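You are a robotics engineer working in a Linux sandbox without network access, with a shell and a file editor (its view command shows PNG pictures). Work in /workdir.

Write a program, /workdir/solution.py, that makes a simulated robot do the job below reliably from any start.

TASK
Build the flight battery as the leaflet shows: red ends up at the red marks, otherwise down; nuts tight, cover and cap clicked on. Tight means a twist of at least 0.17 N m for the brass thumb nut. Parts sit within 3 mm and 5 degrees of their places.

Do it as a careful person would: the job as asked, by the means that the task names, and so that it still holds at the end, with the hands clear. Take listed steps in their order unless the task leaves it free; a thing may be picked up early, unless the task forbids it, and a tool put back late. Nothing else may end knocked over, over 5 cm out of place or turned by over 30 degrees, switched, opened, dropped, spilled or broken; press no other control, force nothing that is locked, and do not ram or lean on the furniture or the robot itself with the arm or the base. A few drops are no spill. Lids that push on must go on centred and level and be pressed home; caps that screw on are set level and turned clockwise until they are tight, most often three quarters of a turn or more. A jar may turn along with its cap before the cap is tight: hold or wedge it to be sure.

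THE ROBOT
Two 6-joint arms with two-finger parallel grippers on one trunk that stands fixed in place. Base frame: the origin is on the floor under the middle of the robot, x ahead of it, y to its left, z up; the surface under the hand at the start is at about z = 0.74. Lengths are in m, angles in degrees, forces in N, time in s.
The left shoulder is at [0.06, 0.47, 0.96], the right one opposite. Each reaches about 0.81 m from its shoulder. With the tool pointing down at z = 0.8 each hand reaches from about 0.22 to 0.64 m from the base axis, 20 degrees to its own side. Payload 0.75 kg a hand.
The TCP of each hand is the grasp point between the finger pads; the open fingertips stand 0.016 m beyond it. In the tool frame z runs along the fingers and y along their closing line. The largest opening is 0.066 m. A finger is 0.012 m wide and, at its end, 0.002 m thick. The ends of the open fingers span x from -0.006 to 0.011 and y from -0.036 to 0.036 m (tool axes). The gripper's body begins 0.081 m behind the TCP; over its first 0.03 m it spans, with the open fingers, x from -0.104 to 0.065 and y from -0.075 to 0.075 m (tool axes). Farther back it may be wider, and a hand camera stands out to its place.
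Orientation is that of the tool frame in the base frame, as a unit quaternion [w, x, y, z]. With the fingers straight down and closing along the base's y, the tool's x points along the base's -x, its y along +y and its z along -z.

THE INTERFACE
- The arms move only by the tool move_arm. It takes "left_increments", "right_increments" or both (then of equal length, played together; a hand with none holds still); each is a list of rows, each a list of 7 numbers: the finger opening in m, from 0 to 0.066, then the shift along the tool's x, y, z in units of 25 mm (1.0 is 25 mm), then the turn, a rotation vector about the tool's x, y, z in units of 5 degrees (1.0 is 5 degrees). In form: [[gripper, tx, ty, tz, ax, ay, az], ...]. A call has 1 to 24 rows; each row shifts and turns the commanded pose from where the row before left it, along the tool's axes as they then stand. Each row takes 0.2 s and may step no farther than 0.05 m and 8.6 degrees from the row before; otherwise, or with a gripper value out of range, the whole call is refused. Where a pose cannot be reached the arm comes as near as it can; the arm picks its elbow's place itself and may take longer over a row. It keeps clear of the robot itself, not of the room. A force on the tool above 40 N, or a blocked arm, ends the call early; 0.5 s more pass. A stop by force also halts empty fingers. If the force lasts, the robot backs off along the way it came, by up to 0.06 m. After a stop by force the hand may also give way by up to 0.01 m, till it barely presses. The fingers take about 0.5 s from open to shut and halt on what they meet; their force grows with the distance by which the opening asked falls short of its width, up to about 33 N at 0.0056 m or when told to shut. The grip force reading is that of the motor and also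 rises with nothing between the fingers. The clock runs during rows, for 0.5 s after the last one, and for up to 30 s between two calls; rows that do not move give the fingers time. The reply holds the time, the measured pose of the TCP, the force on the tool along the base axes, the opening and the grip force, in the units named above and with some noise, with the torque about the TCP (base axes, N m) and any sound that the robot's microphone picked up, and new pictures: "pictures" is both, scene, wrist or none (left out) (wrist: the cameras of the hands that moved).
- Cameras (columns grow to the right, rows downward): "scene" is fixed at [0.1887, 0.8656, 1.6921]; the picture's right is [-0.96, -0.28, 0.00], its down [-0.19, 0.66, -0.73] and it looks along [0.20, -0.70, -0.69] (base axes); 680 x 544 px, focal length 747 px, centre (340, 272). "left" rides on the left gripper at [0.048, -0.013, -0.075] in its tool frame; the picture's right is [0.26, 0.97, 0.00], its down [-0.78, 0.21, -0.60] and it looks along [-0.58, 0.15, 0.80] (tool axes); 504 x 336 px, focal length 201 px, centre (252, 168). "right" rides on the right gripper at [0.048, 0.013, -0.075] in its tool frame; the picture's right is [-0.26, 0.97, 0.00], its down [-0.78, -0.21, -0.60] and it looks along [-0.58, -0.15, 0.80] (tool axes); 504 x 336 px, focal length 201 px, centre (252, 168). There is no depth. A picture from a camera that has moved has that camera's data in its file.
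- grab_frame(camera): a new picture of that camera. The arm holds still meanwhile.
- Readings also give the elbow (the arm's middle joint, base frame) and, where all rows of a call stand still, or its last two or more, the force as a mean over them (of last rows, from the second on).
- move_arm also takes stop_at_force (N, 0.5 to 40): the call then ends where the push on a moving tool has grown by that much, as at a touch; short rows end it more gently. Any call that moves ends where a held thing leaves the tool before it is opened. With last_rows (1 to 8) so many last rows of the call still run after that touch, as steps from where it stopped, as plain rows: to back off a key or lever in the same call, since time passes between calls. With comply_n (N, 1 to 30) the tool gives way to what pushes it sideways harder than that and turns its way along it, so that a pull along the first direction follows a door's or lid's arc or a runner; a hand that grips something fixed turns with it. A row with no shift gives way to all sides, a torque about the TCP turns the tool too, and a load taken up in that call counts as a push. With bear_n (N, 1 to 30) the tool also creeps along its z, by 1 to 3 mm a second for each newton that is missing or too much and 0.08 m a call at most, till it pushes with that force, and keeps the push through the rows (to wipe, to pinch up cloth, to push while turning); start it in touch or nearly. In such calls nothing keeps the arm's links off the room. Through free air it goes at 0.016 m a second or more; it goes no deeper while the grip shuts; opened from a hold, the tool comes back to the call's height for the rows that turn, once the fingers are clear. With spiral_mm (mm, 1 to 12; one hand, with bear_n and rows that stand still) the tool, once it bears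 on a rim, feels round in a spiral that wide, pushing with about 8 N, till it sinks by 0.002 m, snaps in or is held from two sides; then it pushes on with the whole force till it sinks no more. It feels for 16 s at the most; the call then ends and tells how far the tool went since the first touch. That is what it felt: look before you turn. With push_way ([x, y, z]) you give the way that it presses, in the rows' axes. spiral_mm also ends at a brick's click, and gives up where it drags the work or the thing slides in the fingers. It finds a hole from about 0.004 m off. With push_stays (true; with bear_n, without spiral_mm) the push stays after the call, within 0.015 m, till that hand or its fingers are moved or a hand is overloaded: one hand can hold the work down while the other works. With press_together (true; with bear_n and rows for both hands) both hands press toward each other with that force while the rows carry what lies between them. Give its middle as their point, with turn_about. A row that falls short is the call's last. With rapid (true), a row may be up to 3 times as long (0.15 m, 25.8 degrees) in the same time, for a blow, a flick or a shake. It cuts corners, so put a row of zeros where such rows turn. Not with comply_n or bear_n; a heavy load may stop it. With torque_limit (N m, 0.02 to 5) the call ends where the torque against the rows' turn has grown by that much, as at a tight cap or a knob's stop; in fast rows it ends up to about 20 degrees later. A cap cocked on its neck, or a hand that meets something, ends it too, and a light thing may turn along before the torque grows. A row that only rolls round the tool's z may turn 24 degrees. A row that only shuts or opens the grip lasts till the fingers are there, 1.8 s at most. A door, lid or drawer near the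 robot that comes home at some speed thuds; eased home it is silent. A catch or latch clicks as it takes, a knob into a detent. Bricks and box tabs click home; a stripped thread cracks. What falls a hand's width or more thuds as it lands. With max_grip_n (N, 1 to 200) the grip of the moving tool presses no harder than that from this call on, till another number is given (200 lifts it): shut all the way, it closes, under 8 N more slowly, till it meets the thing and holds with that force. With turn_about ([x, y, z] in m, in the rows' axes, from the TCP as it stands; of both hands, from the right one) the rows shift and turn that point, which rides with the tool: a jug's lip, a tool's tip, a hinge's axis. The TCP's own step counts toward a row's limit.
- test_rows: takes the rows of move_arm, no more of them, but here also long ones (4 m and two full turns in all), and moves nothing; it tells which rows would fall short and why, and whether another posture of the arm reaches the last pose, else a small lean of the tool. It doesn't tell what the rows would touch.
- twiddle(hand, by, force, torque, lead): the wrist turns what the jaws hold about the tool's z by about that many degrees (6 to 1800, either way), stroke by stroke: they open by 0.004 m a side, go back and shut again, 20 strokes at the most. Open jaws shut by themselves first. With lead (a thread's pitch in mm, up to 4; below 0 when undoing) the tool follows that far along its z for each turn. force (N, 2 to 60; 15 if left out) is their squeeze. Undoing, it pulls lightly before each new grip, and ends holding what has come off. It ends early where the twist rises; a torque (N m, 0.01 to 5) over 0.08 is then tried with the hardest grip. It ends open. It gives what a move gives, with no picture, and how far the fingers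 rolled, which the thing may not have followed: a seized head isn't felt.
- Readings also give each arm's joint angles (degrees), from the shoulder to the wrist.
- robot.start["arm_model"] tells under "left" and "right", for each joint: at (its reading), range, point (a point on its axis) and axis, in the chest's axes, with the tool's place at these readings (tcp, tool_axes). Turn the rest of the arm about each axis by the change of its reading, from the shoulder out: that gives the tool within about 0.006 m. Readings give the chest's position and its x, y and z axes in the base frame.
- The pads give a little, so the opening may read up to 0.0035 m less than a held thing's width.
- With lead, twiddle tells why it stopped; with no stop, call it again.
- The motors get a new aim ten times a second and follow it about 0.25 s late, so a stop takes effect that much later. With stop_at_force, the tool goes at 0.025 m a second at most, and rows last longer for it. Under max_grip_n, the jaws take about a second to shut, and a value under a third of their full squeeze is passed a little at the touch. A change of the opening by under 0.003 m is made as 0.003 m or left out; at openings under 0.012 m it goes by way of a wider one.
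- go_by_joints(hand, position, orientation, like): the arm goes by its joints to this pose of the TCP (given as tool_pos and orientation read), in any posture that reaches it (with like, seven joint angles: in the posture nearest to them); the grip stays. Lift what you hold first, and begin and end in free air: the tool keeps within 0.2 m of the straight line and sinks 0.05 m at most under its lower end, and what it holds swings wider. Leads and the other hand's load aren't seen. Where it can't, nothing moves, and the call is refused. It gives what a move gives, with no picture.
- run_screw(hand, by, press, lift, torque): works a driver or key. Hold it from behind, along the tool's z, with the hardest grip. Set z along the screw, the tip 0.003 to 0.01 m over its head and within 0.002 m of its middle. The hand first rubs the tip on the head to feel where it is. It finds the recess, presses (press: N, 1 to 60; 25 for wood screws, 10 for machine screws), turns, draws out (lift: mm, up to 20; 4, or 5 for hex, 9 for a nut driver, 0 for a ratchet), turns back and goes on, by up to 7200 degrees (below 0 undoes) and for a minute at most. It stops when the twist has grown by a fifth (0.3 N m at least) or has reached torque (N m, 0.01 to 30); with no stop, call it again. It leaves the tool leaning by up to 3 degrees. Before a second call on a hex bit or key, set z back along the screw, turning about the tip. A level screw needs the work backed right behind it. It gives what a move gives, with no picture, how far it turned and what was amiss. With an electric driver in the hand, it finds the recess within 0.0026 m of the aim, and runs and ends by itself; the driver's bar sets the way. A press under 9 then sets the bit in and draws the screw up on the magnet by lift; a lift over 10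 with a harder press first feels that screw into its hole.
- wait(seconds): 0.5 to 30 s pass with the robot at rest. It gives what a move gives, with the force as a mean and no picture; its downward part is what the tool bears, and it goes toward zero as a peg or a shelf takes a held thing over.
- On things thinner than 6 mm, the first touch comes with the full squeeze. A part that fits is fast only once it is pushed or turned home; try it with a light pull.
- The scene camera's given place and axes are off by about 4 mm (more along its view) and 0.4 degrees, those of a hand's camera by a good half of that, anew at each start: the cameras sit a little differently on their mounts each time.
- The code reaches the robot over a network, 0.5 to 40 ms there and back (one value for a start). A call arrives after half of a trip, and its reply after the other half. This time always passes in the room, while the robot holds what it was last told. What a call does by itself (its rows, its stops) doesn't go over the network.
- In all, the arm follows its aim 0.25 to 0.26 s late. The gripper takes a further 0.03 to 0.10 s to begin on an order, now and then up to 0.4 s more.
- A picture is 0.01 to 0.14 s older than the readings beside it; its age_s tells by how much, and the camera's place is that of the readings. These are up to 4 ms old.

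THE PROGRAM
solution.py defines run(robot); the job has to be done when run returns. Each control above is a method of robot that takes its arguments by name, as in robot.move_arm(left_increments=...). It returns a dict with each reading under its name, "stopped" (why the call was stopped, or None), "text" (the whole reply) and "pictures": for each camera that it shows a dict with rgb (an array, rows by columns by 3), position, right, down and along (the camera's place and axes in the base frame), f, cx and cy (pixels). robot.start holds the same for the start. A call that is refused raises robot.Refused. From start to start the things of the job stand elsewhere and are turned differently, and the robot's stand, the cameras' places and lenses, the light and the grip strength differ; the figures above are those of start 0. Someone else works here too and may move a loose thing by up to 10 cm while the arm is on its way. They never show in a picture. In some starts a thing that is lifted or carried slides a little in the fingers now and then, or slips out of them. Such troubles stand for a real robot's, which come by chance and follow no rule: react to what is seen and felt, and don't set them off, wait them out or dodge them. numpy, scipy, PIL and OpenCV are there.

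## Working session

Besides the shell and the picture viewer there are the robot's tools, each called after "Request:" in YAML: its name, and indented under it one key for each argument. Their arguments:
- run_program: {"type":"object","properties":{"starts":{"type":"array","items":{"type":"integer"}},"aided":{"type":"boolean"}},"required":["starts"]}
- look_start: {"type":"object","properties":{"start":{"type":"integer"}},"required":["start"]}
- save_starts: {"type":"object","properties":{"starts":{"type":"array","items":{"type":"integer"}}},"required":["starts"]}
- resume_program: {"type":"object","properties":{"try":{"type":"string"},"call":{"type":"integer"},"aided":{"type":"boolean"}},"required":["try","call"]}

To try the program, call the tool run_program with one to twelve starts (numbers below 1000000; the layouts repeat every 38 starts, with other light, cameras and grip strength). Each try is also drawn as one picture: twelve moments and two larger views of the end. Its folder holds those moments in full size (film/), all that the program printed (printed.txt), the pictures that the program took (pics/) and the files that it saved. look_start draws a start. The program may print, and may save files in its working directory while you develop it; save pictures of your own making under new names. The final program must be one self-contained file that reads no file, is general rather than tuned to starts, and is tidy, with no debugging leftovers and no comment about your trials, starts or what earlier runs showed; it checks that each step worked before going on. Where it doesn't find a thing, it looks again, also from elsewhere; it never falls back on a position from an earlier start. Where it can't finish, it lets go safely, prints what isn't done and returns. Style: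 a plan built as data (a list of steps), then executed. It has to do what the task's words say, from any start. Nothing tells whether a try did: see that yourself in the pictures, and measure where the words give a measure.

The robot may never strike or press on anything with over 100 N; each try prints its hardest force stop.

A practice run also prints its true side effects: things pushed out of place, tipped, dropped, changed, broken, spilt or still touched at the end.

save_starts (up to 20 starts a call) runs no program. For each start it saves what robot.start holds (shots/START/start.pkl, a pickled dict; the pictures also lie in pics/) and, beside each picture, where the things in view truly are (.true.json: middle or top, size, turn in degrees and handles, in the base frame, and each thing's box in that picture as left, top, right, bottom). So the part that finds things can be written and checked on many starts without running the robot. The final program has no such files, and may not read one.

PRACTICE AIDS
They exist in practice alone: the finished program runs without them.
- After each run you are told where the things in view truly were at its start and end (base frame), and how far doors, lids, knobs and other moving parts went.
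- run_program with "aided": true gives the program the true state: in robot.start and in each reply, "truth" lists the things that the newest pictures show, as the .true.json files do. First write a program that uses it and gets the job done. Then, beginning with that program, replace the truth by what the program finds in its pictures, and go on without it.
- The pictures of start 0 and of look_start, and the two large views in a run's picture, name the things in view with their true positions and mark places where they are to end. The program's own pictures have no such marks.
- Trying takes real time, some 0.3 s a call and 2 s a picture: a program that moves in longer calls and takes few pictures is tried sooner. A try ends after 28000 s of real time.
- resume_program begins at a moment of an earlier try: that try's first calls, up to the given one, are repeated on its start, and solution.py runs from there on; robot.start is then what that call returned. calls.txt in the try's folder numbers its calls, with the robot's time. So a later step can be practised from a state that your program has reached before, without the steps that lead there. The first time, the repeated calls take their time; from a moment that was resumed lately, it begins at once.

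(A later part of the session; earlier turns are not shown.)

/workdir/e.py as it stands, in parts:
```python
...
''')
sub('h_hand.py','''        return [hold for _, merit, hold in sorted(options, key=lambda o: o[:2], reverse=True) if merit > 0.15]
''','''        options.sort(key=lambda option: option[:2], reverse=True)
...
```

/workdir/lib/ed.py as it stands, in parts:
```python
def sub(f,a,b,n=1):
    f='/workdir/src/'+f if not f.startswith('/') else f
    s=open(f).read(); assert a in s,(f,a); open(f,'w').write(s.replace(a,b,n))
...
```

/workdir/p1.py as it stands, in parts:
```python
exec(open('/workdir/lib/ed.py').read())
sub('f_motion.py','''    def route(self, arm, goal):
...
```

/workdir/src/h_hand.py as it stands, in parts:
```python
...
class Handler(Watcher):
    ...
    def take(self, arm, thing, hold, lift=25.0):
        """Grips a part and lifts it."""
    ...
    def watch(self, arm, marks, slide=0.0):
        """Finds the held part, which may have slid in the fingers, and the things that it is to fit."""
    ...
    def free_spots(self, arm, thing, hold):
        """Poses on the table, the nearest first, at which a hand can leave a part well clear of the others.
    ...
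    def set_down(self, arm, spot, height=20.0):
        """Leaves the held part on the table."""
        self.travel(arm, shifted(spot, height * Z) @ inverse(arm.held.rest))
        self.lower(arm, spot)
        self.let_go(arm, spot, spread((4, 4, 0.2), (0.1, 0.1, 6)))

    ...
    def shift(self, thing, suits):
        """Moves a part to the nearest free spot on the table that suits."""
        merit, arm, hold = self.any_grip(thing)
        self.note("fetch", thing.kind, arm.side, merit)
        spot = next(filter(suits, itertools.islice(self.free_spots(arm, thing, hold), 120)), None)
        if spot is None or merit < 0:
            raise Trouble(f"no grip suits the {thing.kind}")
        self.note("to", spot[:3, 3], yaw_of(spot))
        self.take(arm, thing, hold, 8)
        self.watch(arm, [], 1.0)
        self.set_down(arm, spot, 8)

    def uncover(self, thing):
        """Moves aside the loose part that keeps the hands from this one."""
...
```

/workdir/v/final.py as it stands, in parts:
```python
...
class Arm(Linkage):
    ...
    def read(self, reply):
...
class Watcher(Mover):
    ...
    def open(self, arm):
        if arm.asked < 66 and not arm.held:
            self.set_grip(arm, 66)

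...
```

Request:
run_program:
  starts: [0,4,5,7,11,13,15,17,19,21,25,30]
  aided: true

```text
start 0: the program ran to its end; ended at 517 s after 339 calls; force stops 0; side effects: none; picture: runs/069_start0/film.png
truly, at the start (base frame, m): round cell middle [0.47, 0.285, 0.781], turned 112.0 degrees; round cell middle [0.517, 0.304, 0.781], turned 112.0 degrees; round cell middle [0.489, 0.239, 0.781], turned 112.0 degrees; round cell middle [0.536, 0.257, 0.781], turned 112.0 degrees; round cell middle [0.508, 0.192, 0.781], turned 112.0 degrees; round cell middle [0.554, 0.211, 0.781], turned 112.0 degrees; round cell middle [0.527, 0.146, 0.781], turned 112.0 degrees; round cell middle [0.573, 0.165, 0.781], turned 112.0 degrees; link frame middle [0.654, 0.259, 0.748], turned -97.0 degrees; copper link middle [0.441, -0.114, 0.746], turned -103.0 degrees; copper link middle [0.456, -0.213, 0.746], turned -78.0 degrees; copper link middle [0.357, -0.18, 0.746], turned -128.0 degrees; copper link middle [0.404, -0.354, 0.746], turned -99.0 degrees; balance board middle [0.557, -0.256, 0.756], turned -85.0 degrees; brass thumb nut middle [0.487, -0.383, 0.747], turned -71.0 degrees; brass thumb nut middle [0.612, -0.416, 0.747], turned -109.0 degrees
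truly, at the end (base frame, m): round cell middle [0.563, -0.042, 0.786], turned -162.0 degrees; round cell middle [0.563, -0.068, 0.786], turned 145.0 degrees; round cell middle [0.587, -0.017, 0.786], turned 173.0 degrees; round cell middle [0.587, -0.042, 0.786], turned 42.0 degrees; round cell middle [0.562, -0.017, 0.786], turned 173.0 degrees; round cell middle [0.563, 0.008, 0.786], turned -150.0 degrees; round cell middle [0.587, 0.008, 0.786], turned 163.0 degrees; link frame middle [0.574, -0.029, 0.829], turned -90.0 degrees; copper link middle [0.441, -0.114, 0.746], turned -103.0 degrees; copper link middle [0.456, -0.213, 0.746], turned -78.0 degrees; copper link middle [0.357, -0.18, 0.746], turned -128.0 degrees; copper link middle [0.404, -0.354, 0.746], turned -99.0 degrees; balance board middle [0.557, -0.256, 0.756], turned -85.0 degrees; brass thumb nut middle [0.612, -0.416, 0.747], turned -109.0 degrees; battery cover middle [0.659, -0.237, 0.78], turned -89.0 degrees; battery base middle [0.575, -0.03, 0.799], turned -90.0 degrees
339 57

start 4: the program ran to its end; ended at 497 s after 312 calls; force stops 0; side effects: none; picture: runs/069_start4/film.png
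truly, at the start (base frame, m): round cell middle [0.424, 0.241, 0.781], turned 61.0 degrees; round cell middle [0.468, 0.217, 0.781], turned 61.0 degrees; round cell middle [0.4, 0.197, 0.781], turned 61.0 degrees; round cell middle [0.444, 0.173, 0.781], turned 61.0 degrees; round cell middle [0.376, 0.153, 0.781], turned 61.0 degrees; round cell middle [0.42, 0.13, 0.781], turned 61.0 degrees; round cell middle [0.352, 0.11, 0.781], turned 61.0 degrees; round cell middle [0.396, 0.086, 0.781], turned 61.0 degrees; link frame middle [0.635, 0.26, 0.748], turned -91.0 degrees; copper link middle [0.425, -0.078, 0.746], turned -95.0 degrees; copper link middle [0.384, -0.121, 0.746], turned -61.0 degrees; copper link middle [0.455, -0.222, 0.746], turned -103.0 degrees; copper link middle [0.381, -0.33, 0.746], turned -59.0 degrees; balance board middle [0.548, -0.242, 0.756], turned -91.0 degrees; brass thumb nut middle [0.467, -0.383, 0.747], turned -100.0 degrees; brass thumb nut middle [0.616, -0.375, 0.747], turned -90.0 degrees
truly, at the end (base frame, m): round cell middle [0.587, -0.017, 0.786], turned 172.0 degrees; round cell middle [0.563, -0.067, 0.786], turned 150.0 degrees; round cell middle [0.563, 0.007, 0.786], turned -162.0 degrees; round cell middle [0.587, -0.042, 0.786], turned -42.0 degrees; round cell middle [0.562, -0.017, 0.786], turned 163.0 degrees; round cell middle [0.562, -0.042, 0.786], turned -56.0 degrees; link frame middle [0.574, -0.029, 0.829], turned -90.0 degrees; copper link middle [0.425, -0.078, 0.746], turned -95.0 degrees; copper link middle [0.384, -0.121, 0.746], turned -61.0 degrees; copper link middle [0.455, -0.222, 0.746], turned -103.0 degrees; copper link middle [0.381, -0.33, 0.746], turned -59.0 degrees; balance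 board middle [0.548, -0.242, 0.756], turned -91.0 degrees; brass thumb nut middle [0.467, -0.383, 0.747], turned -100.0 degrees; brass thumb nut middle [0.616, -0.375, 0.747], turned -90.0 degrees; battery cover middle [0.649, -0.242, 0.78], turned -98.0 degrees; connector cap middle [0.695, -0.385, 0.747], turned -108.0 degrees
312 52

start 5: the program ran to its end; ended at 570 s after 358 calls; force stops 0; side effects: none; picture: runs/069_start5/film.png
truly, at the start (base frame, m): round cell middle [0.514, 0.331, 0.781], turned 73.0 degrees; round cell middle [0.562, 0.317, 0.781], turned 73.0 degrees; round cell middle [0.499, 0.283, 0.781], turned 73.0 degrees; round cell middle [0.547, 0.269, 0.781], turned 73.0 degrees; round cell middle [0.485, 0.236, 0.781], turned 73.0 degrees; round cell middle [0.533, 0.221, 0.781], turned 73.0 degrees; round cell middle [0.471, 0.188, 0.781], turned 73.0 degrees; round cell middle [0.519, 0.173, 0.781], turned 73.0 degrees; link frame middle [0.665, 0.218, 0.748], turned -90.0 degrees; copper link middle [0.432, -0.147, 0.746], turned -69.0 degrees; copper link middle [0.445, -0.233, 0.746], turned -93.0 degrees; copper link middle [0.382, -0.285, 0.746], turned -115.0 degrees; copper link middle [0.352, -0.226, 0.746], turned -88.0 degrees; balance board middle [0.552, -0.264, 0.756], turned -93.0 degrees; brass thumb nut middle [0.429, -0.375, 0.747], turned -96.0 degrees; battery cover middle [0.656, -0.241, 0.78], turned -95.0 degrees
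truly, at the end (base frame, m): round cell middle [0.587, -0.067, 0.786], turned 148.0 degrees; round cell middle [0.588, -0.017, 0.786], turned 150.0 degrees; round cell middle [0.562, -0.067, 0.786], turned 145.0 degrees; round cell middle [0.562, 0.007, 0.786], turned 174.0 degrees; round cell middle [0.587, -0.042, 0.786], turned -29.0 degrees; round cell middle [0.563, -0.017, 0.786], turned 139.0 degrees; round cell middle [0.563, -0.042, 0.786], turned -39.0 degrees; round cell middle [0.587, 0.008, 0.786], turned -35.0 degrees; link frame middle [0.575, -0.03, 0.829], turned -89.0 degrees; copper link middle [0.432, -0.147, 0.746], turned -69.0 degrees; copper link middle [0.445, -0.233, 0.746], turned -93.0 degrees; copper link middle [0.382, -0.285, 0.746], turned -115.0 degrees; copper link middle [0.352, -0.226, 0.746], turned -88.0 degrees; balance board middle [0.552, -0.264, 0.756], turned -93.0 degrees; brass thumb nut middle [0.429, -0.375, 0.747], turned -96.0 degrees; brass thumb nut middle [0.493, -0.382, 0.747], turned -108.0 degrees
358 55

start 7: the program ran to its end; ended at 534 s after 329 calls; force stops 0; side effects: none; picture: runs/069_start7/film.png
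truly, at the start (base frame, m): round cell middle [0.354, 0.152, 0.781], turned 106.0 degrees; round cell middle [0.403, 0.165, 0.781], turned 106.0 degrees; round cell middle [0.368, 0.103, 0.781], turned 106.0 degrees; round cell middle [0.416, 0.117, 0.781], turned 106.0 degrees; round cell middle [0.381, 0.055, 0.781], turned 106.0 degrees; round cell middle [0.429, 0.069, 0.781], turned 106.0 degrees; round cell middle [0.395, 0.007, 0.781], turned 106.0 degrees; round cell middle [0.443, 0.02, 0.781], turned 106.0 degrees; link frame middle [0.639, 0.175, 0.748], turned -100.0 degrees; copper link middle [0.424, -0.154, 0.746], turned -119.0 degrees; copper link middle [0.372, -0.206, 0.746], turned -78.0 degrees; copper link middle [0.426, -0.282, 0.746], turned -99.0 degrees; copper link middle [0.431, -0.334, 0.746], turned -96.0 degrees; balance board middle [0.548, -0.242, 0.756], turned -87.0 degrees; brass thumb nut middle [0.509, -0.406, 0.747], turned -96.0 degrees; brass thumb nut middle [0.584, -0.38, 0.747], turned -106.0 degrees
truly, at the end (base frame, m): round cell middle [0.588, -0.067, 0.786], turned 33.0 degrees; round cell middle [0.563, -0.043, 0.786], turned -150.0 degrees; round cell middle [0.563, -0.068, 0.786], turned -150.0 degrees; round cell middle [0.587, -0.017, 0.786], turned -138.0 degrees; round cell middle [0.588, -0.043, 0.786], turned 41.0 degrees; round cell middle [0.563, -0.018, 0.786], turned -174.0 degrees; round cell middle [0.563, 0.008, 0.786], turned -138.0 degrees; round cell middle [0.588, 0.008, 0.786], turned 174.0 degrees; link frame middle [0.575, -0.029, 0.829], turned -90.0 degrees; copper link middle [0.424, -0.154, 0.746], turned -119.0 degrees; copper link middle [0.372, -0.206, 0.746], turned -78.0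 degrees; copper link middle [0.426, -0.282, 0.746], turned -99.0 degrees; copper link middle [0.431, -0.334, 0.746], turned -96.0 degrees; balance board middle [0.548, -0.242, 0.756], turned -87.0 degrees; brass thumb nut middle [0.509, -0.406, 0.747], turned -96.0 degrees; battery cover middle [0.637, -0.258, 0.78], turned -91.0 degrees
329 54

start 11: the program ran to its end; ended at 531 s after 323 calls; force stops 0; side effects: none; picture: runs/069_start11/film.png
truly, at the start (base frame, m): round cell middle [0.394, 0.271, 0.781], turned 88.0 degrees; round cell middle [0.444, 0.269, 0.781], turned 88.0 degrees; round cell middle [0.392, 0.221, 0.781], turned 88.0 degrees; round cell middle [0.442, 0.219, 0.781], turned 88.0 degrees; round cell middle [0.39, 0.171, 0.781], turned 88.0 degrees; round cell middle [0.44, 0.169, 0.781], turned 88.0 degrees; round cell middle [0.389, 0.121, 0.781], turned 88.0 degrees; round cell middle [0.439, 0.119, 0.781], turned 88.0 degrees; link frame middle [0.591, 0.26, 0.748], turned -121.0 degrees; copper link middle [0.433, -0.123, 0.746], turned -124.0 degrees; copper link middle [0.457, -0.229, 0.746], turned -56.0 degrees; copper link middle [0.367, -0.247, 0.746], turned -107.0 degrees; copper link middle [0.41, -0.294, 0.746], turned -79.0 degrees; balance board middle [0.566, -0.264, 0.756], turned -90.0 degrees; brass thumb nut middle [0.427, -0.34, 0.747], turned -87.0 degrees; brass thumb nut middle [0.735, -0.342, 0.747], turned -102.0 degrees
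truly, at the end (base frame, m): round cell middle [0.563, -0.042, 0.786], turned -162.0 degrees; round cell middle [0.563, -0.066, 0.786], turned 151.0 degrees; round cell middle [0.587, -0.017, 0.786], turned -174.0 degrees; round cell middle [0.587, -0.042, 0.786], turned 42.0 degrees; round cell middle [0.563, -0.017, 0.786], turned -42.0 degrees; round cell middle [0.563, 0.008, 0.786], turned 6.0 degrees; round cell middle [0.587, 0.009, 0.786], turned -174.0 degrees; link frame middle [0.575, -0.029, 0.829], turned -90.0 degrees; copper link middle [0.368, -0.164, 0.746], turned -129.0 degrees; copper link middle [0.457, -0.229, 0.746], turned -56.0 degrees; copper link middle [0.367, -0.247, 0.746], turned -107.0 degrees; copper link middle [0.41, -0.294, 0.746], turned -79.0 degrees; balance board middle [0.566, -0.264, 0.756], turned -90.0 degrees; brass thumb nut middle [0.427, -0.34, 0.747], turned -87.0 degrees; brass thumb nut middle [0.735, -0.342, 0.747], turned -102.0 degrees; battery cover middle [0.641, -0.242, 0.78], turned -86.0 degrees
323 56

start 13: the program ran to its end; ended at 512 s after 334 calls; force stops 0; side effects: none; picture: runs/069_start13/film.png
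truly, at the start (base frame, m): round cell middle [0.445, 0.246, 0.781], turned 86.0 degrees; round cell middle [0.494, 0.242, 0.781], turned 86.0 degrees; round cell middle [0.441, 0.196, 0.781], turned 86.0 degrees; round cell middle [0.491, 0.193, 0.781], turned 86.0 degrees; round cell middle [0.437, 0.147, 0.781], turned 86.0 degrees; round cell middle [0.487, 0.143, 0.781], turned 86.0 degrees; round cell middle [0.433, 0.097, 0.781], turned 86.0 degrees; round cell middle [0.483, 0.093, 0.781], turned 86.0 degrees; link frame middle [0.599, 0.272, 0.748], turned -56.0 degrees; copper link middle [0.428, -0.125, 0.746], turned -75.0 degrees; copper link middle [0.365, -0.153, 0.746], turned -85.0 degrees; copper link middle [0.387, -0.219, 0.746], turned -58.0 degrees; copper link middle [0.48, -0.331, 0.746], turned -103.0 degrees; balance board middle [0.569, -0.264, 0.756], turned -94.0 degrees; brass thumb nut middle [0.676, -0.311, 0.747], turned -60.0 degrees; brass thumb nut middle [0.492, -0.402, 0.747], turned -120.0 degrees
truly, at the end (base frame, m): round cell middle [0.562, -0.041, 0.786], turned 171.0 degrees; round cell middle [0.563, -0.067, 0.786], turned 161.0 degrees; round cell middle [0.586, -0.017, 0.786], turned 162.0 degrees; round cell middle [0.587, -0.042, 0.786], turned 138.0 degrees; round cell middle [0.561, -0.017, 0.786], turned 162.0 degrees; round cell middle [0.562, 0.009, 0.786], turned -149.0 degrees; round cell middle [0.587, 0.009, 0.786], turned 163.0 degrees; link frame middle [0.574, -0.029, 0.829], turned -90.0 degrees; copper link middle [0.428, -0.125, 0.746], turned -75.0 degrees; copper link middle [0.365, -0.153, 0.746], turned -85.0 degrees; copper link middle [0.387, -0.219, 0.746], turned -58.0 degrees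; copper link middle [0.48, -0.331, 0.746], turned -103.0 degrees; balance board middle [0.569, -0.264, 0.756], turned -94.0 degrees; brass thumb nut middle [0.676, -0.311, 0.747], turned -60.0 degrees; brass thumb nut middle [0.492, -0.402, 0.747], turned -120.0 degrees; battery cover middle [0.661, -0.173, 0.78], turned -98.0 degrees
334 48

start 15: the program ran to its end; ended at 564 s after 343 calls; force stops 0; side effects: none; picture: runs/069_start15/film.png
truly, at the start (base frame, m): round cell middle [0.367, 0.235, 0.781], turned 99.0 degrees; round cell middle [0.417, 0.243, 0.781], turned 99.0 degrees; round cell middle [0.375, 0.186, 0.781], turned 99.0 degrees; round cell middle [0.424, 0.193, 0.781], turned 99.0 degrees; round cell middle [0.383, 0.136, 0.781], turned 99.0 degrees; round cell middle [0.432, 0.144, 0.781], turned 99.0 degrees; round cell middle [0.39, 0.087, 0.781], turned 99.0 degrees; round cell middle [0.439, 0.094, 0.781], turned 99.0 degrees; link frame middle [0.584, 0.258, 0.748], turned -124.0 degrees; copper link middle [0.472, -0.097, 0.746], turned -68.0 degrees; copper link middle [0.42, -0.183, 0.746], turned -68.0 degrees; copper link middle [0.343, -0.179, 0.746], turned -60.0 degrees; copper link middle [0.389, -0.262, 0.746], turned -116.0 degrees; balance board middle [0.55, -0.251, 0.756], turned -95.0 degrees; brass thumb nut middle [0.567, -0.419, 0.747], turned -104.0 degrees; brass thumb nut middle [0.547, -0.366, 0.747], turned -91.0 degrees
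truly, at the end (base frame, m): round cell middle [0.563, -0.042, 0.786], turned -43.0 degrees; round cell middle [0.562, -0.067, 0.786], turned -126.0 degrees; round cell middle [0.588, -0.018, 0.786], turned -39.0 degrees; round cell middle [0.588, -0.043, 0.786], turned -138.0 degrees; round cell middle [0.563, -0.017, 0.786], turned -6.0 degrees; round cell middle [0.563, 0.008, 0.786], turned 28.0 degrees; round cell middle [0.588, 0.007, 0.786], turned 7.0 degrees; link frame middle [0.575, -0.03, 0.829], turned -90.0 degrees; copper link middle [0.472, -0.097, 0.746], turned -68.0 degrees; copper link middle [0.42, -0.183, 0.746], turned -68.0 degrees; copper link middle [0.343, -0.179, 0.746], turned -60.0 degrees; copper link middle [0.389, -0.262, 0.746], turned -116.0 degrees; balance board middle [0.55, -0.251, 0.756], turned -95.0 degrees; brass thumb nut middle [0.567, -0.419, 0.747], turned -104.0 degrees; brass thumb nut middle [0.547, -0.366, 0.747], turned -91.0 degrees; battery cover middle [0.637, -0.242, 0.78], turned -98.0 degrees
COVER FORGOTTEN 61
343 59

start 17: the program ran to its end; ended at 601 s after 368 calls; force stops 0; side effects: none; picture: runs/069_start17/film.png
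truly, at the start (base frame, m): round cell middle [0.426, 0.24, 0.781], turned 55.0 degrees; round cell middle [0.467, 0.211, 0.781], turned 55.0 degrees; round cell middle [0.397, 0.199, 0.781], turned 55.0 degrees; round cell middle [0.438, 0.17, 0.781], turned 55.0 degrees; round cell middle [0.368, 0.158, 0.781], turned 55.0 degrees; round cell middle [0.409, 0.129, 0.781], turned 55.0 degrees; round cell middle [0.339, 0.117, 0.781], turned 55.0 degrees; round cell middle [0.38, 0.088, 0.781], turned 55.0 degrees; link frame middle [0.641, 0.194, 0.748], turned -99.0 degrees; copper link middle [0.419, -0.091, 0.746], turned -65.0 degrees; copper link middle [0.363, -0.165, 0.746], turned -114.0 degrees; copper link middle [0.421, -0.29, 0.746], turned -86.0 degrees; copper link middle [0.48, -0.312, 0.746], turned -51.0 degrees; balance board middle [0.558, -0.254, 0.756], turned -98.0 degrees; brass thumb nut middle [0.542, -0.367, 0.747], turned -118.0 degrees; brass thumb nut middle [0.562, -0.412, 0.747], turned -90.0 degrees
truly, at the end (base frame, m): round cell middle [0.587, -0.018, 0.786], turned 165.0 degrees; round cell middle [0.562, -0.068, 0.786], turned 148.0 degrees; round cell middle [0.562, 0.008, 0.786], turned 180.0 degrees; round cell middle [0.587, -0.042, 0.786], turned -45.0 degrees; round cell middle [0.562, -0.018, 0.786], turned 162.0 degrees; round cell middle [0.562, -0.043, 0.786], turned -64.0 degrees; round cell middle [0.587, 0.008, 0.786], turned 168.0 degrees; link frame middle [0.574, -0.03, 0.829], turned -90.0 degrees; copper link middle [0.419, -0.091, 0.746], turned -65.0 degrees; copper link middle [0.421, -0.29, 0.746], turned -86.0 degrees; copper link middle [0.48, -0.312, 0.746], turned -51.0 degrees; balance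 board middle [0.558, -0.254, 0.756], turned -98.0 degrees; brass thumb nut middle [0.542, -0.367, 0.747], turned -118.0 degrees; brass thumb nut middle [0.562, -0.412, 0.747], turned -90.0 degrees; battery cover middle [0.644, -0.243, 0.78], turned -97.0 degrees; connector cap middle [0.751, -0.379, 0.747], turned -72.0 degrees
368 63

start 19: the program ran to its end; ended at 530 s after 333 calls; force stops 0; side effects: none; picture: runs/069_start19/film.png
truly, at the start (base frame, m): round cell middle [0.428, 0.281, 0.781], turned 68.0 degrees; round cell middle [0.474, 0.262, 0.781], turned 68.0 degrees; round cell middle [0.409, 0.235, 0.781], turned 68.0 degrees; round cell middle [0.455, 0.216, 0.781], turned 68.0 degrees; round cell middle [0.39, 0.189, 0.781], turned 68.0 degrees; round cell middle [0.436, 0.17, 0.781], turned 68.0 degrees; round cell middle [0.371, 0.142, 0.781], turned 68.0 degrees; round cell middle [0.417, 0.124, 0.781], turned 68.0 degrees; link frame middle [0.591, 0.203, 0.748], turned -118.0 degrees; copper link middle [0.43, -0.068, 0.746], turned -115.0 degrees; copper link middle [0.468, -0.157, 0.746], turned -95.0 degrees; copper link middle [0.378, -0.209, 0.746], turned -103.0 degrees; copper link middle [0.365, -0.292, 0.746], turned -71.0 degrees; balance board middle [0.557, -0.244, 0.756], turned -91.0 degrees; brass thumb nut middle [0.498, -0.387, 0.747], turned -64.0 degrees; brass thumb nut middle [0.717, -0.291, 0.747], turned -53.0 degrees
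truly, at the end (base frame, m): round cell middle [0.587, -0.017, 0.786], turned 174.0 degrees; round cell middle [0.562, -0.067, 0.786], turned 138.0 degrees; round cell middle [0.562, 0.008, 0.786], turned -163.0 degrees; round cell middle [0.587, -0.041, 0.786], turned -42.0 degrees; round cell middle [0.562, -0.017, 0.786], turned 162.0 degrees; round cell middle [0.562, -0.042, 0.786], turned -55.0 degrees; round cell middle [0.587, 0.008, 0.786], turned 174.0 degrees; link frame middle [0.575, -0.029, 0.829], turned -90.0 degrees; copper link middle [0.43, -0.068, 0.746], turned -115.0 degrees; copper link middle [0.468, -0.157, 0.746], turned -95.0 degrees; copper link middle [0.378, -0.209, 0.746], turned -103.0 degrees; copper link middle [0.365, -0.292, 0.746], turned -71.0 degrees; balance board middle [0.557, -0.244, 0.756], turned -91.0 degrees; brass thumb nut middle [0.498, -0.387, 0.747], turned -64.0 degrees; brass thumb nut middle [0.717, -0.291, 0.747], turned -53.0 degrees; battery cover middle [0.636, -0.245, 0.78], turned -83.0 degrees
333 57

start 21: the program ran to its end; ended at 525 s after 338 calls; force stops 0; side effects: none; picture: runs/069_start21/film.png
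truly, at the start (base frame, m): round cell middle [0.423, 0.307, 0.781], turned 86.0 degrees; round cell middle [0.473, 0.303, 0.781], turned 86.0 degrees; round cell middle [0.419, 0.257, 0.781], turned 86.0 degrees; round cell middle [0.469, 0.253, 0.781], turned 86.0 degrees; round cell middle [0.415, 0.207, 0.781], turned 86.0 degrees; round cell middle [0.465, 0.203, 0.781], turned 86.0 degrees; round cell middle [0.412, 0.157, 0.781], turned 86.0 degrees; round cell middle [0.462, 0.153, 0.781], turned 86.0 degrees; link frame middle [0.652, 0.244, 0.748], turned -97.0 degrees; copper link middle [0.39, -0.164, 0.746], turned -55.0 degrees; copper link middle [0.49, -0.16, 0.746], turned -81.0 degrees; copper link middle [0.415, -0.265, 0.746], turned -111.0 degrees; copper link middle [0.431, -0.214, 0.746], turned -108.0 degrees; balance board middle [0.554, -0.234, 0.756], turned -92.0 degrees; brass thumb nut middle [0.536, -0.342, 0.747], turned -123.0 degrees; brass thumb nut middle [0.545, -0.404, 0.747], turned -96.0 degrees
truly, at the end (base frame, m): round cell middle [0.588, -0.067, 0.786], turned 149.0 degrees; round cell middle [0.563, -0.042, 0.786], turned 174.0 degrees; round cell middle [0.563, -0.067, 0.786], turned 150.0 degrees; round cell middle [0.588, -0.018, 0.786], turned -162.0 degrees; round cell middle [0.588, -0.042, 0.786], turned -30.0 degrees; round cell middle [0.563, -0.017, 0.786], turned -174.0 degrees; round cell middle [0.563, 0.008, 0.786], turned -138.0 degrees; round cell middle [0.588, 0.008, 0.786], turned 174.0 degrees; link frame middle [0.575, -0.029, 0.829], turned -90.0 degrees; copper link middle [0.39, -0.164, 0.746], turned -55.0 degrees; copper link middle [0.49, -0.16, 0.746], turned -81.0 degrees; copper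 link middle [0.415, -0.265, 0.746], turned -111.0 degrees; copper link middle [0.431, -0.214, 0.746], turned -108.0 degrees; balance board middle [0.554, -0.234, 0.756], turned -92.0 degrees; brass thumb nut middle [0.536, -0.342, 0.747], turned -123.0 degrees; brass thumb nut middle [0.545, -0.404, 0.747], turned -96.0 degrees
338 53

start 25: the program ran to its end; ended at 585 s after 361 calls; force stops 0; side effects: none; picture: runs/069_start25/film.png
truly, at the start (base frame, m): round cell middle [0.368, 0.225, 0.781], turned 95.0 degrees; round cell middle [0.417, 0.229, 0.781], turned 95.0 degrees; round cell middle [0.371, 0.175, 0.781], turned 95.0 degrees; round cell middle [0.421, 0.179, 0.781], turned 95.0 degrees; round cell middle [0.375, 0.125, 0.781], turned 95.0 degrees; round cell middle [0.425, 0.129, 0.781], turned 95.0 degrees; round cell middle [0.379, 0.076, 0.781], turned 95.0 degrees; round cell middle [0.429, 0.079, 0.781], turned 95.0 degrees; link frame middle [0.627, 0.252, 0.748], turned -124.0 degrees; copper link middle [0.371, -0.09, 0.746], turned -114.0 degrees; copper link middle [0.41, -0.233, 0.746], turned -102.0 degrees; copper link middle [0.466, -0.173, 0.746], turned -113.0 degrees; copper link middle [0.359, -0.294, 0.746], turned -116.0 degrees; balance board middle [0.56, -0.245, 0.756], turned -90.0 degrees; brass thumb nut middle [0.539, -0.398, 0.747], turned -84.0 degrees; brass thumb nut middle [0.7, -0.27, 0.747], turned -58.0 degrees
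truly, at the end (base frame, m): round cell middle [0.587, -0.067, 0.786], turned -126.0 degrees; round cell middle [0.562, -0.042, 0.786], turned -44.0 degrees; round cell middle [0.562, -0.067, 0.786], turned -162.0 degrees; round cell middle [0.587, -0.017, 0.786], turned -138.0 degrees; round cell middle [0.586, -0.042, 0.786], turned -31.0 degrees; round cell middle [0.562, -0.017, 0.786], turned -149.0 degrees; round cell middle [0.563, 0.008, 0.786], turned 29.0 degrees; round cell middle [0.587, 0.008, 0.786], turned -173.0 degrees; link frame middle [0.574, -0.029, 0.829], turned -90.0 degrees; copper link middle [0.371, -0.09, 0.746], turned -114.0 degrees; copper link middle [0.41, -0.233, 0.746], turned -102.0 degrees; copper link middle [0.466, -0.173, 0.746], turned -113.0 degrees; copper link middle [0.359, -0.294, 0.746], turned -116.0 degrees; balance board middle [0.56, -0.245, 0.756], turned -90.0 degrees; brass thumb nut middle [0.539, -0.398, 0.747], turned -84.0 degrees; brass thumb nut middle [0.7, -0.27, 0.747], turned -58.0 degrees
link frame: the frame slipped out of the fingers
361 62

start 30: the program ran to its end; ended at 554 s after 342 calls; force stops 0; side effects: none; picture: runs/069_start30/film.png
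truly, at the start (base frame, m): round cell middle [0.391, 0.289, 0.781], turned 94.0 degrees; round cell middle [0.441, 0.293, 0.781], turned 94.0 degrees; round cell middle [0.395, 0.239, 0.781], turned 94.0 degrees; round cell middle [0.444, 0.243, 0.781], turned 94.0 degrees; round cell middle [0.398, 0.189, 0.781], turned 94.0 degrees; round cell middle [0.448, 0.193, 0.781], turned 94.0 degrees; round cell middle [0.402, 0.14, 0.781], turned 94.0 degrees; round cell middle [0.451, 0.143, 0.781], turned 94.0 degrees; link frame middle [0.611, 0.254, 0.748], turned -96.0 degrees; copper link middle [0.379, -0.159, 0.746], turned -70.0 degrees; copper link middle [0.519, -0.214, 0.746], turned -113.0 degrees; copper link middle [0.438, -0.181, 0.746], turned -84.0 degrees; copper link middle [0.355, -0.279, 0.746], turned -110.0 degrees; balance board middle [0.591, -0.233, 0.756], turned -91.0 degrees; brass thumb nut middle [0.534, -0.415, 0.747], turned -53.0 degrees; brass thumb nut middle [0.588, -0.38, 0.747], turned -75.0 degrees
truly, at the end (base frame, m): round cell middle [0.588, -0.067, 0.786], turned 147.0 degrees; round cell middle [0.564, -0.042, 0.786], turned -173.0 degrees; round cell middle [0.563, -0.067, 0.786], turned 146.0 degrees; round cell middle [0.588, -0.017, 0.786], turned -149.0 degrees; round cell middle [0.588, -0.042, 0.786], turned 41.0 degrees; round cell middle [0.563, -0.017, 0.786], turned -32.0 degrees; round cell middle [0.563, 0.009, 0.786], turned -129.0 degrees; round cell middle [0.588, 0.008, 0.786], turned 169.0 degrees; link frame middle [0.576, -0.029, 0.829], turned -90.0 degrees; copper link middle [0.379, -0.159, 0.746], turned -70.0 degrees; copper link middle [0.519, -0.214, 0.746], turned -113.0 degrees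; copper link middle [0.438, -0.181, 0.746], turned -84.0 degrees; copper link middle [0.355, -0.279, 0.746], turned -110.0 degrees; balance board middle [0.591, -0.233, 0.756], turned -91.0 degrees; brass thumb nut middle [0.534, -0.415, 0.747], turned -53.0 degrees; brass thumb nut middle [0.588, -0.38, 0.747], turned -75.0 degrees
link frame: the frame is not where it was
342 55
```

```bash
cd /workdir && cp v/final_067.py solution.py; for d in runs/069_start*; do echo "== $d"; awk '/STATE cell 8/{f=1} f' $d/notes.txt | grep -v "settle\|STATE\|feel\|lower\|post\|dipped\|shut" | sed 's/[0-9]* watch [a-z]* base [0-9.]*; //g' | cut -c1-130; done
```

```text
== runs/069_start0
277 choose frame 0.34
277 fetch frame left 0.89 [ 0.22 -0.53 -0.82] [ 0.28 -0.5  -0.82]
277 to [370. 270. 740.] -6.63
281 seen 0.95 [655.02 261.9  740.18]
287 at grip 0.96 [ 0.37  0.35 -0.43  0.   -0.    0.  ]
291 frame 1.00 [True, True] 0.57 0.82 [-0.46 -0.74 -0.06] [0.85 0.1  0.36]
298 hold 0.90 [ 0.   63.   12.72] 35.00
301 seen 0.97 [372.47 269.35 740.  ]
307 at grip 0.96 [ 0.7  -0.08  1.41  0.   -0.01 -0.01]
314 frame 1.00 [True, True] 0.87 0.90 [-0.13 -0.94 -0.41] [0.77 0.12 0.73]
317 frame 0.00 [True, True] 0.74 0.99 [ 0.19 -0.19 -0.01] [0.1  0.08 0.17]
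322 frame 1.00 [True, True] 0.68 0.88 [-2.25 -1.45 -2.47] [ 0.83 -3.36  1.26]
322 depths 2 [  0.35  -0.73 -10.22  -5.36  -0.38  -4.91]
325 frame 1.00 [True, True] 0.75 0.93 [-0.   -0.45 -0.18] [ 0.4  -0.1   0.15]
332 frame 1.00 [True, True] 0.71 0.88 [ 0.11 -0.13  0.41] [-0.1   0.11  0.33]
332 depths 2 [  0.78  -0.13  -9.36  -0.4   -0.15 -10.43]
339 seated frame [True, True] 0.70 0.79 [-0.81 -0.01  0.22 -0.85 -0.01 -0.1 ] [ 0.14  0.16 -0.01]
== runs/069_start11
269 choose frame 0.18
269 fetch frame left 0.94 [ 0.11  0.13 -0.98] [ 0.03  0.17 -0.98]
269 to [580. 270. 740.] -15.49
273 seen 0.99 [590.68 261.75 739.89]
279 at grip 0.99 [ 0.07  0.27  0.29 -0.    0.    0.  ]
283 frame 1.00 [True, True] 0.78 0.90 [-0.35 -0.01  0.15] [-0.08 -0.1  -0.08]
288 hold 0.96 [ 0.   63.   12.72] 35.00
292 seen 0.98 [582.99 269.05 739.87]
298 at grip 0.97 [ 0.3   0.04  1.52  0.   -0.01 -0.  ]
307 frame 1.00 [True, True] 0.87 0.91 [ 0.73 -0.81  0.06] [0.34 0.32 0.88]
310 frame 0.00 [True, True] 0.74 0.96 [ 0.05 -0.27 -0.18] [ 0.13 -0.05  0.16]
316 frame 1.00 [True, True] 0.75 0.86 [-0.16  0.02  0.13] [ 0.12 -0.12  0.06]
316 depths 1 [-0.61  0.46 -9.28 -0.9   0.47 -8.73]
323 seated frame [True, True] 0.75 0.75 [-0.03  0.45  0.12 -0.21  0.45  0.1 ] [ 0.01  0.14 -0.08]
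== runs/069_start13
283 choose frame 0.41
283 fetch frame left 1.19 [ 0.1  -0.14 -0.98] [-0.   -0.17 -0.98]
283 to [610. 270. 740.] 19.64
288 seen 0.99 [596.64 273.65 740.11]
295 at grip 0.97 [ 0.46 -0.09 -0.34  0.   -0.   -0.  ]
299 frame 1.00 [True, True] 0.82 0.81 [-0.48 -0.23 -0.3 ] [0.03 0.04 0.24]
303 hold 0.94 [ 0.   63.   12.72] 35.00
306 seen 0.97 [608.53 270.99 740.08]
312 at grip 0.97 [ 0.51  0.73 -0.66  0.01 -0.   -0.  ]
321 frame 1.00 [True, True] 0.83 0.90 [-0.59 -1.09 -0.64] [0.58 0.15 1.08]
324 frame 0.00 [True, True] 0.65 0.97 [ 0.11 -0.23  0.09] [0.18 0.08 0.2 ]
328 frame 1.00 [True, True] 0.82 0.78 [-0.92  0.06 -0.6 ] [ 0.21 -0.99 -0.22]
328 depths 1 [ -0.12   0.54 -10.57  -0.73   0.6   -8.76]
334 seated frame [True, True] 0.75 0.73 [-0.26  0.   -0.01 -0.75 -0.   -0.1 ] [ 0.04  0.51 -0.22]
== runs/069_start15
292 choose frame 0.13
292 fetch frame left 1.09 [ 0.11  0.13 -0.98] [ 0.02  0.17 -0.98]
292 to [580. 270. 740.] -18.83
296 seen 0.99 [585.04 260.05 740.04]
302 at grip 0.97 [-0.15 -0.52  0.01  0.    0.    0.  ]
306 frame 1.00 [True, True] 0.75 0.58 [-0.15 -0.27  0.02] [ 0.37  0.12 -0.36]
311 hold 0.95 [ 0.   63.   12.72] 35.00
315 seen 0.94 [581.07 268.38 740.12]
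321 at grip 0.97 [ 0.27  0.09 -0.89  0.   -0.   -0.  ]
328 frame 1.00 [True, True] 0.83 0.90 [ 0.15 -0.49 -0.45] [0.2  0.09 0.54]
331 frame 0.00 [True, True] 0.74 0.99 [-0.08 -0.1   0.2 ] [ 0.07 -0.06  0.11]
336 frame 1.00 [True, True] 0.75 0.80 [-0.09  0.1   0.43] [-0.1   0.12  0.02]
336 depths 2 [  0.11   1.02 -10.31  -1.17   1.01 -11.22]
343 seated frame [True, True] 0.71 0.72 [ 0.33  0.33  0.22 -0.04  0.33  0.17] [ 0.02  0.12 -0.16]
== runs/069_start17
313 choose frame 0.27
313 fetch frame left 0.57 [ 0.14 -0.48 -0.87] [ 0.21 -0.45 -0.87]
313 to [610. 210. 740.] -8.52
317 seen 0.97 [643.65 196.17 740.14]
324 at grip 0.98 [-0.82 -0.2  -1.43  0.    0.   -0.  ]
328 frame 1.00 [True, None] 0.73 None [-0.23  0.16  0.06] [ 0.18 -0.04 -0.28]
332 hold 1.08 [ 0.   63.   12.92] 40.00
336 seen 0.98 [609.55 210.41 740.09]
342 at grip 0.99 [-0.2   0.65  0.8   0.01 -0.   -0.  ]
349 frame 1.00 [True, True] 0.85 0.95 [-0.13 -0.51  0.08] [0.36 0.13 0.61]
352 frame 0.00 [True, True] 0.80 0.98 [-0.01  0.03 -0.11] [-0.04 -0.03 -0.04]
360 frame 1.00 [True, True] 0.88 0.84 [-0.45 -0.36  0.03] [ 0.39 -0.53  0.38]
360 depths 1 [-0.26  0.87 -9.36 -1.8   0.91 -7.98]
368 seated frame [True, True] 0.78 0.81 [-0.46  0.22  0.25 -1.    0.21  0.53] [-0.13  0.1  -0.24]
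== runs/069_start19
281 choose frame -1.16
281 fetch frame left 0.62 [ 0.4   0.41 -0.82] [ 0.16  0.55 -0.82]
281 to [580. 210. 740.] -13.21
284 seen 0.99 [595.44 199.56 740.01]
290 at grip 0.85 [-1.14 -0.19 -0.09  0.    0.01 -0.  ]
294 frame 1.00 [True, True] 0.67 0.68 [-0.25 -0.5   0.  ] [ 0.15 -0.15 -0.7 ]
300 hold 1.13 [ 0.   63.   12.92] 40.00
304 seen 0.95 [580.15 209.61 740.17]
310 at grip 0.96 [-1.06  0.38 -0.98  0.    0.   -0.  ]
316 frame 1.00 [True, True] 0.86 0.88 [-0.12 -0.01 -0.5 ] [ 0.01 -0.05  0.28]
319 frame 0.00 [True, True] 0.84 0.96 [0.07 0.01 0.23] [-0.04  0.08  0.07]
326 frame 1.00 [True, True] 0.70 0.89 [-0.8   0.31 -0.04] [-0.12 -0.53 -0.2 ]
326 depths 3 [ -0.42   0.43 -11.08  -0.67   0.48  -9.62]
333 seated frame [True, True] 0.70 0.76 [ 0.73 -0.04  0.16 -0.66 -0.03  0.08] [ 0.04  0.28 -0.63]
== runs/069_start21
284 choose frame 0.20
284 fetch frame left 0.67 [ 0.18 -0.47 -0.87] [ 0.24 -0.44 -0.87]
284 to [610. 240. 740.] -7.46
288 seen 0.96 [656.04 236.54 739.95]
294 at grip 0.96 [ 0.04  0.5  -0.15  0.01 -0.   -0.  ]
298 frame 1.00 [False, True] 0.55 0.90 [1.7  0.56 2.6 ] [-0.69  3.36 -0.01]
302 hold 0.67 [ 0.   63.   12.72] 35.00
306 seen 0.96 [609.5  239.28 739.95]
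314 at grip 0.97 [ 0.08  0.76 -0.11 -0.    0.01  0.  ]
321 frame 1.00 [True, True] 0.83 0.91 [ 0.34 -0.46 -0.24] [0.09 0.05 0.62]
324 frame 0.00 [True, True] 0.76 0.92 [-0.08 -0.09  0.3 ] [0.14 0.04 0.1 ]
332 frame 1.00 [True, True] 0.75 0.76 [ 0.03 -0.    0.07] [-0.16 -0.07  0.2 ]
332 depths 1 [ -0.16   0.55 -13.14   0.16   0.54 -13.53]
338 seated frame [True, True] 0.78 0.93 [ 0.16  0.08 -0.21 -0.38  0.09 -0.17] [-0.02  0.09 -0.25]
== runs/069_start25
288 choose frame -1.79
288 fetch frame left 0.38 [ 0.31  0.39 -0.87] [ 0.05  0.5  -0.87]
288 to [580. 270. 740.] -18.52
292 seen 0.99 [619.52 255.78 740.01]
302 at grip 0.95 [-0.13 -0.32 -1.9  -0.    0.    0.  ]
306 frame 1.00 [True, True] 0.84 0.97 [-0.07  0.02  0.07] [-0.    0.01 -0.  ]
311 hold 0.96 [ 0.   63.   12.72] 35.00
315 seen 0.98 [581.4  270.15 740.  ]
321 at grip 0.99 [ 1.2   0.77  0.79  0.01 -0.01  0.  ]
323 HEARD None stopped in row 6 (left hand): the held thing left the tool; the commanded pose is now the measured one
323 TROUBLE link frame the frame slipped out of the fingers
328 look left [570. 240. 900.] 128 []
328 choose frame 0.96
328 hold 0.96 [ 0.   63.   12.72] 35.00
332 seen 0.99 [579.99 272.82 739.92]
338 at grip 0.98 [-0.56  0.77  0.43  0.    0.   -0.  ]
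346 frame 1.00 [True, True] 0.87 0.93 [ 0.37 -0.18 -0.31] [-0.11  0.12  0.45]
349 frame 0.00 [True, True] 0.85 0.98 [-0.08 -0.15 -0.03] [ 0.1  -0.04  0.05]
354 frame 1.00 [True, True] 0.87 0.81 [-0.1   0.4   0.73] [-0.25  0.09 -0.16]
354 depths 2 [ -0.52   1.06 -10.83  -0.64   1.04 -11.74]
361 seated frame [True, True] 0.81 0.77 [-0.71  0.28  0.2  -0.97  0.28  0.21] [-0.01  0.17 -0.12]
== runs/069_start30
303 choose frame 0.31
303 fetch frame left 0.81 [ 0.04 -0.26 -0.97] [ 0.07 -0.25 -0.97]
303 to [610. 240. 740.] 28.17
307 gone frame 0.14 2.65
307 TROUBLE link frame the frame is not where it was
311 look left [570. 240. 900.] 116 []
311 choose frame 0.74
311 hold 0.74 [ 0.   63.   12.92] 40.00
314 seen 0.95 [624.85 170.04 739.99]
321 at grip 0.95 [ 1.19 -0.19  1.05  0.   -0.01 -0.  ]
328 frame 1.00 [True, True] 0.83 0.83 [-0.42 -1.3  -0.83] [ 0.72 -0.27  1.15]
331 frame 0.00 [True, True] 0.84 0.90 [-0.   -0.08  0.16] [0.14 0.07 0.04]
336 frame 1.00 [True, True] 0.65 0.77 [ 0.1  -0.33 -0.01] [0.22 0.01 0.28]
336 depths 1 [ -0.66   0.71 -12.41  -0.82   0.68 -13.78]
342 seated frame [True, True] 0.80 0.90 [0.88 0.17 0.16 0.05 0.19 0.17] [ 0.    0.16 -0.38]
== runs/069_start4
277 choose frame 0.76
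277 hold 0.76 [ 0.   63.   12.72] 35.00
281 seen 0.98 [640.41 257.27 740.22]
287 at grip 0.96 [ 0.53 -0.42 -0.18  0.   -0.   -0.  ]
295 frame 1.00 [True, True] 0.83 0.90 [ 0.05 -0.5  -0.61] [0.09 0.09 0.64]
298 frame 0.00 [True, True] 0.76 0.97 [-0.02 -0.12  0.09] [0.09 0.04 0.1 ]
306 frame 1.00 [True, True] 0.73 0.84 [-0.65 -0.46 -0.4 ] [ 0.56 -0.8   0.14]
306 depths 1 [ -0.58   0.68 -10.42  -1.68   0.76  -8.42]
312 seated frame [True, True] 0.76 0.79 [-0.2   0.49  0.12 -0.77  0.49  0.11] [ 0.01  0.23 -0.26]
== runs/069_start5
305 choose frame 0.40
305 fetch frame left 0.47 [ 0.21 -0.61 -0.77] [ 0.21 -0.61 -0.77]
305 to [400. 210. 740.] -15.24
309 seen 0.94 [670.09 210.41 740.12]
315 at grip 0.96 [-0.77  0.25 -0.84  0.    0.    0.  ]
319 frame 1.00 [True, None] 0.64 None [-0.24  0.16  0.23] [-0.17 -0.06 -0.05]
326 hold 1.08 [ 0.   63.   12.92] 40.00
329 seen 0.96 [402.2  210.58 740.01]
334 at grip 0.96 [-0.02 -0.38 -0.86  0.    0.   -0.01]
341 frame 1.00 [True, True] 0.84 0.91 [ 2.24 -1.95  1.13] [1.32 2.95 1.39]
344 frame 0.00 [True, True] 0.74 0.91 [-0.07  0.04  0.23] [-0.05  0.03  0.09]
351 frame 1.00 [True, True] 0.67 0.86 [ 0.03 -0.17 -0.03] [ 0.18 -0.    0.07]
351 depths 2 [-0.83  0.48 -9.41 -0.86  0.5  -8.77]
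358 seated frame [True, True] 0.74 0.92 [ 0.33 -0.42  0.05  0.48 -0.42  0.03] [0.01 0.08 0.07]
== runs/069_start7
279 choose frame 0.02
279 fetch frame left 0.46 [ 0.15 -0.55 -0.82] [ 0.25 -0.52 -0.82]
279 to [610. 210. 740.] -10.28
283 seen 0.97 [641.68 178.86 739.91]
289 at grip 0.96 [ 0.9  -0.62 -1.36  0.    0.   -0.  ]
293 frame 1.00 [True, True] 0.62 0.87 [ 0.31 -0.09 -0.66] [-0.79  0.29 -0.02]
297 hold 0.94 [ 0.   63.   12.92] 40.00
301 seen 0.96 [609.97 208.42 739.94]
307 at grip 0.96 [ 0.63  0.93  1.19  0.   -0.   -0.  ]
314 frame 1.00 [True, True] 0.80 0.81 [-0.33 -0.55 -0.12] [ 0.35 -0.03  0.6 ]
317 frame 0.00 [True, True] 0.80 0.81 [ 0.03 -0.09  0.25] [0.04 0.07 0.05]
322 frame 1.00 [True, True] 0.67 0.69 [ 0.04 -0.03  0.01] [ 0.07 -0.09  0.32]
322 depths 2 [ -0.59   0.58 -11.61  -1.35   0.55 -12.82]
329 seated frame [True, True] 0.77 0.89 [ 0.1   0.52  0.21 -0.92  0.53  0.27] [-0.03  0.16 -0.47]
```

```bash
cd /workdir && python3 - <<'EOF'
exec(open('/workdir/lib/ed.py').read())
sub('h_hand.py','''            self.take(arm, thing, hold, 8)
            self.watch(arm, [], 1.0)
            self.set_down(arm, spot, 8)
''','''            self.take(arm, thing, hold, 8)
            with contextlib.suppress(Trouble):
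                self.watch(arm, [], 1.0)
            self.set_down(arm, spot, 8)
''')
sub('h_hand.py','''        spot = next(filter(suits, itertools.islice(self.free_spots(arm, thing, hold), 170 * int(merit >= 0))), None)
''','''        spots = itertools.islice(self.free_spots(arm, thing, hold), 170) if merit >= 0 else ()
        spot = next(filter(suits, spots), None)
''')
EOF
cat final.py; python3 final.py; diff v/final_067.py solution.py; awk 'length>120' solution.py | wc -l; python3 -m pyflakes solution.py 2>&1 | head; cp solution.py v/final_070.py; cp -r src src_070
```

```text
"""Joins the sources without the development statements."""
import ast, glob, sys
text = ''.join(open(f).read() for f in sorted(glob.glob('/workdir/src/[a-y]_*.py')))
lines = text.split('\n'); drop = {k for k, l in enumerate(lines) if l.endswith('# dev')}
for node in ast.walk(ast.parse(text)):
    if isinstance(node, ast.Expr) and isinstance(node.value, ast.Call) and getattr(node.value.func, 'attr', '') in ('note', 'mark'):
        drop |= set(range(node.lineno - 1, node.end_lineno))
out = open('/workdir/head.py').read() + '\n'.join(l for k, l in enumerate(lines) if k not in drop) + open('/workdir/tail.py').read()
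compile(out, 'solution.py', 'exec')
open(sys.argv[1] if len(sys.argv) > 1 else '/workdir/solution.py', 'w').write(out)
for k, l in enumerate(out.split('\n'), 1):
    if len(l) > 120: print('long', k, len(l), l.strip()[:70])
tree = ast.parse(out)
names = [n.id for n in ast.walk(tree) if isinstance(n, ast.Name) and isinstance(n.ctx, ast.Load)] + [n.attr for n in ast.walk(tree) if isinstance(n, ast.Attribute) and isinstance(n.ctx, ast.Load)]
for n in ast.walk(tree):
    if isinstance(n, ast.FunctionDef):
        if n.name not in names and not n.name.startswith('__') and n.name != 'run': print('unused function', n.name)
        loads = {m.id for m in ast.walk(n) if isinstance(m, ast.Name) and isinstance(m.ctx, ast.Load)}
        stores = {m.id for m in ast.walk(n) if isinstance(m, ast.Name) and isinstance(m.ctx, ast.Store)} | {a.arg for a in n.args.args}
        if stores - loads - {'_', 'self'}: print('unused in', n.name, stores - loads - {'_', 'self'})
    if isinstance(n, ast.Attribute) and isinstance(n.ctx, ast.Store) and n.attr not in names: print('unused attribute', n.attr)
for n in tree.body:
    if isinstance(n, ast.Assign):
        for m in ast.walk(n.targets[0]):
            if isinstance(m, ast.Name) and m.id not in names: print('unused constant', m.id)
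1448a1449,1454
> def straddles(thing, hold):
>     """Whether the open fingers get to this hold without touching the part."""
>     hand = Body("hand", hand_shape(GRIPS[family(thing.kind)].opening), hold)
>     return clearance(hand, [Body(thing.kind, thing.shape, np.eye(4))]) > 1
> 
> 
1473d1478
<         bare, hand = [Body(thing.kind, thing.shape, np.eye(4))], hand_shape(grip.opening)
1475a1481
>             holds = [G for G in holds if straddles(thing, G)]
1477c1483
<             if max(puts) < 0:
---
>             if max(puts, default=-1) < 0:
1482,1485c1488,1490
<             if clearance(Body("hand", hand, holds[k]), bare) > 1:
<                 merit, cost = min(takes[k], puts[j]), lean / 100 + abs(y - grip.places[0]) / 35
<                 options.append((merit + 0.3 * (takes[k] + puts[j]) - cost + 9 * (merit > FAIR), merit,
<                                 holds[k], target @ holds[j] @ inverse(holds[k])))
---
>             merit, cost = min(takes[k], puts[j]), lean / 100 + abs(y - grip.places[0]) / 35
>             options.append((merit + 0.3 * (takes[k] + puts[j]) - cost + 9 * (merit > FAIR), merit,
>                             holds[k], target @ holds[j] @ inverse(holds[k])))
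1675c1680
<         turns = range(-180, 180, 30) if family(thing.kind) in ROUND else (0, -15, 15, -35, 35)
---
>         turns = range(-180, 180, 30) if family(thing.kind) in ROUND else (0, -15, 15, -35, 35, -60, 60)
1712a1718
>             cost = (abs(skew) + short) / 10 + abs(lean) / 100 + (lean <= 0)
1713a1720
>                 cost += abs(azimuth) / 300
1717c1724
<             options.append((merit, arm, hold, (abs(skew) + short) / 10 + abs(lean) / 100 + (lean <= 0)))
---
>             options.append((merit, arm, hold, cost + 2 * (not skew and not straddles(thing, hold))))
1721c1728
<         """Moves a part to the nearest free spot on the table that suits."""
---
>         """Moves a part to the nearest free spot on the table that suits. Tells whether there is one."""
1723,1728c1730,1737
<         spot = next(filter(suits, itertools.islice(self.free_spots(arm, thing, hold), 120)), None)
<         if spot is None or merit < 0:
<             raise Trouble(f"no grip suits the {thing.kind}")
<         self.take(arm, thing, hold, 8)
<         self.watch(arm, [], 1.0)
<         self.set_down(arm, spot, 8)
---
>         spots = itertools.islice(self.free_spots(arm, thing, hold), 170) if merit >= 0 else ()
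>         spot = next(filter(suits, spots), None)
>         if spot is not None:
>             self.take(arm, thing, hold, 8)
>             with contextlib.suppress(Trouble):
>                 self.watch(arm, [], 1.0)
>             self.set_down(arm, spot, 8)
>         return spot is not None
1737c1746,1747
<                 return self.shift(other, lambda spot: clearance(Body(other.kind, other.shape, spot), hands, 25) >= 25)
---
>                 if self.shift(other, lambda spot: clearance(Body(other.kind, other.shape, spot), hands, 25) >= 25):
>                     return
1779,1781c1789,1792
< # It comes down this far aside, to pass its neighbours.
< Fit = collections.namedtuple("Fit", "side on entry release seat points allowed stages tilts aside",
<                              defaults=[(0, 0), 0 * Y])
---
> # It comes down this far aside, to pass its neighbours. If its grip has less than the least merit, it is first
> # moved to a better spot on the table.
> Fit = collections.namedtuple("Fit", "side on entry release seat points allowed stages tilts aside least",
>                              defaults=[(0, 0), 0 * Y, FAIR])
1785c1796,1797
<     "frame": Fit("left", "base", STUD_TOP, 76, 73.2, ENDS, spread(0.8, (0.6, 1.5, 0.6)), [(2, 0), (9, 1)], (1.6, 0)),
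---
>     "frame": Fit("left", "base", STUD_TOP, 76, 73.2, ENDS, spread(0.8, (0.6, 1.5, 0.6)), [(2, 0), (9, 1)], (1.6, 0),
>                  least=0.6),
1804a1817,1818
>         least, opening = FITS[family(kind)].least, GRIPS[family(kind)].opening
> 
1807c1821
<             return merit > FAIR and self.merit(arm, spot @ hold, GRIPS[family(thing.kind)].opening, 35, thing) > 0.8
---
>             return merit > least and self.merit(arm, spot @ hold, opening, 35, thing) > 0.8
1823,1824c1837
<         if merit < FAIR:
<             self.shift(thing, suits)
---
>         if merit < least and self.shift(thing, suits):
1825a1839,1840
>         if merit < 0:
>             raise Trouble(f"no grip suits the {kind}")
0
python3.13: No module named pyflakes
```

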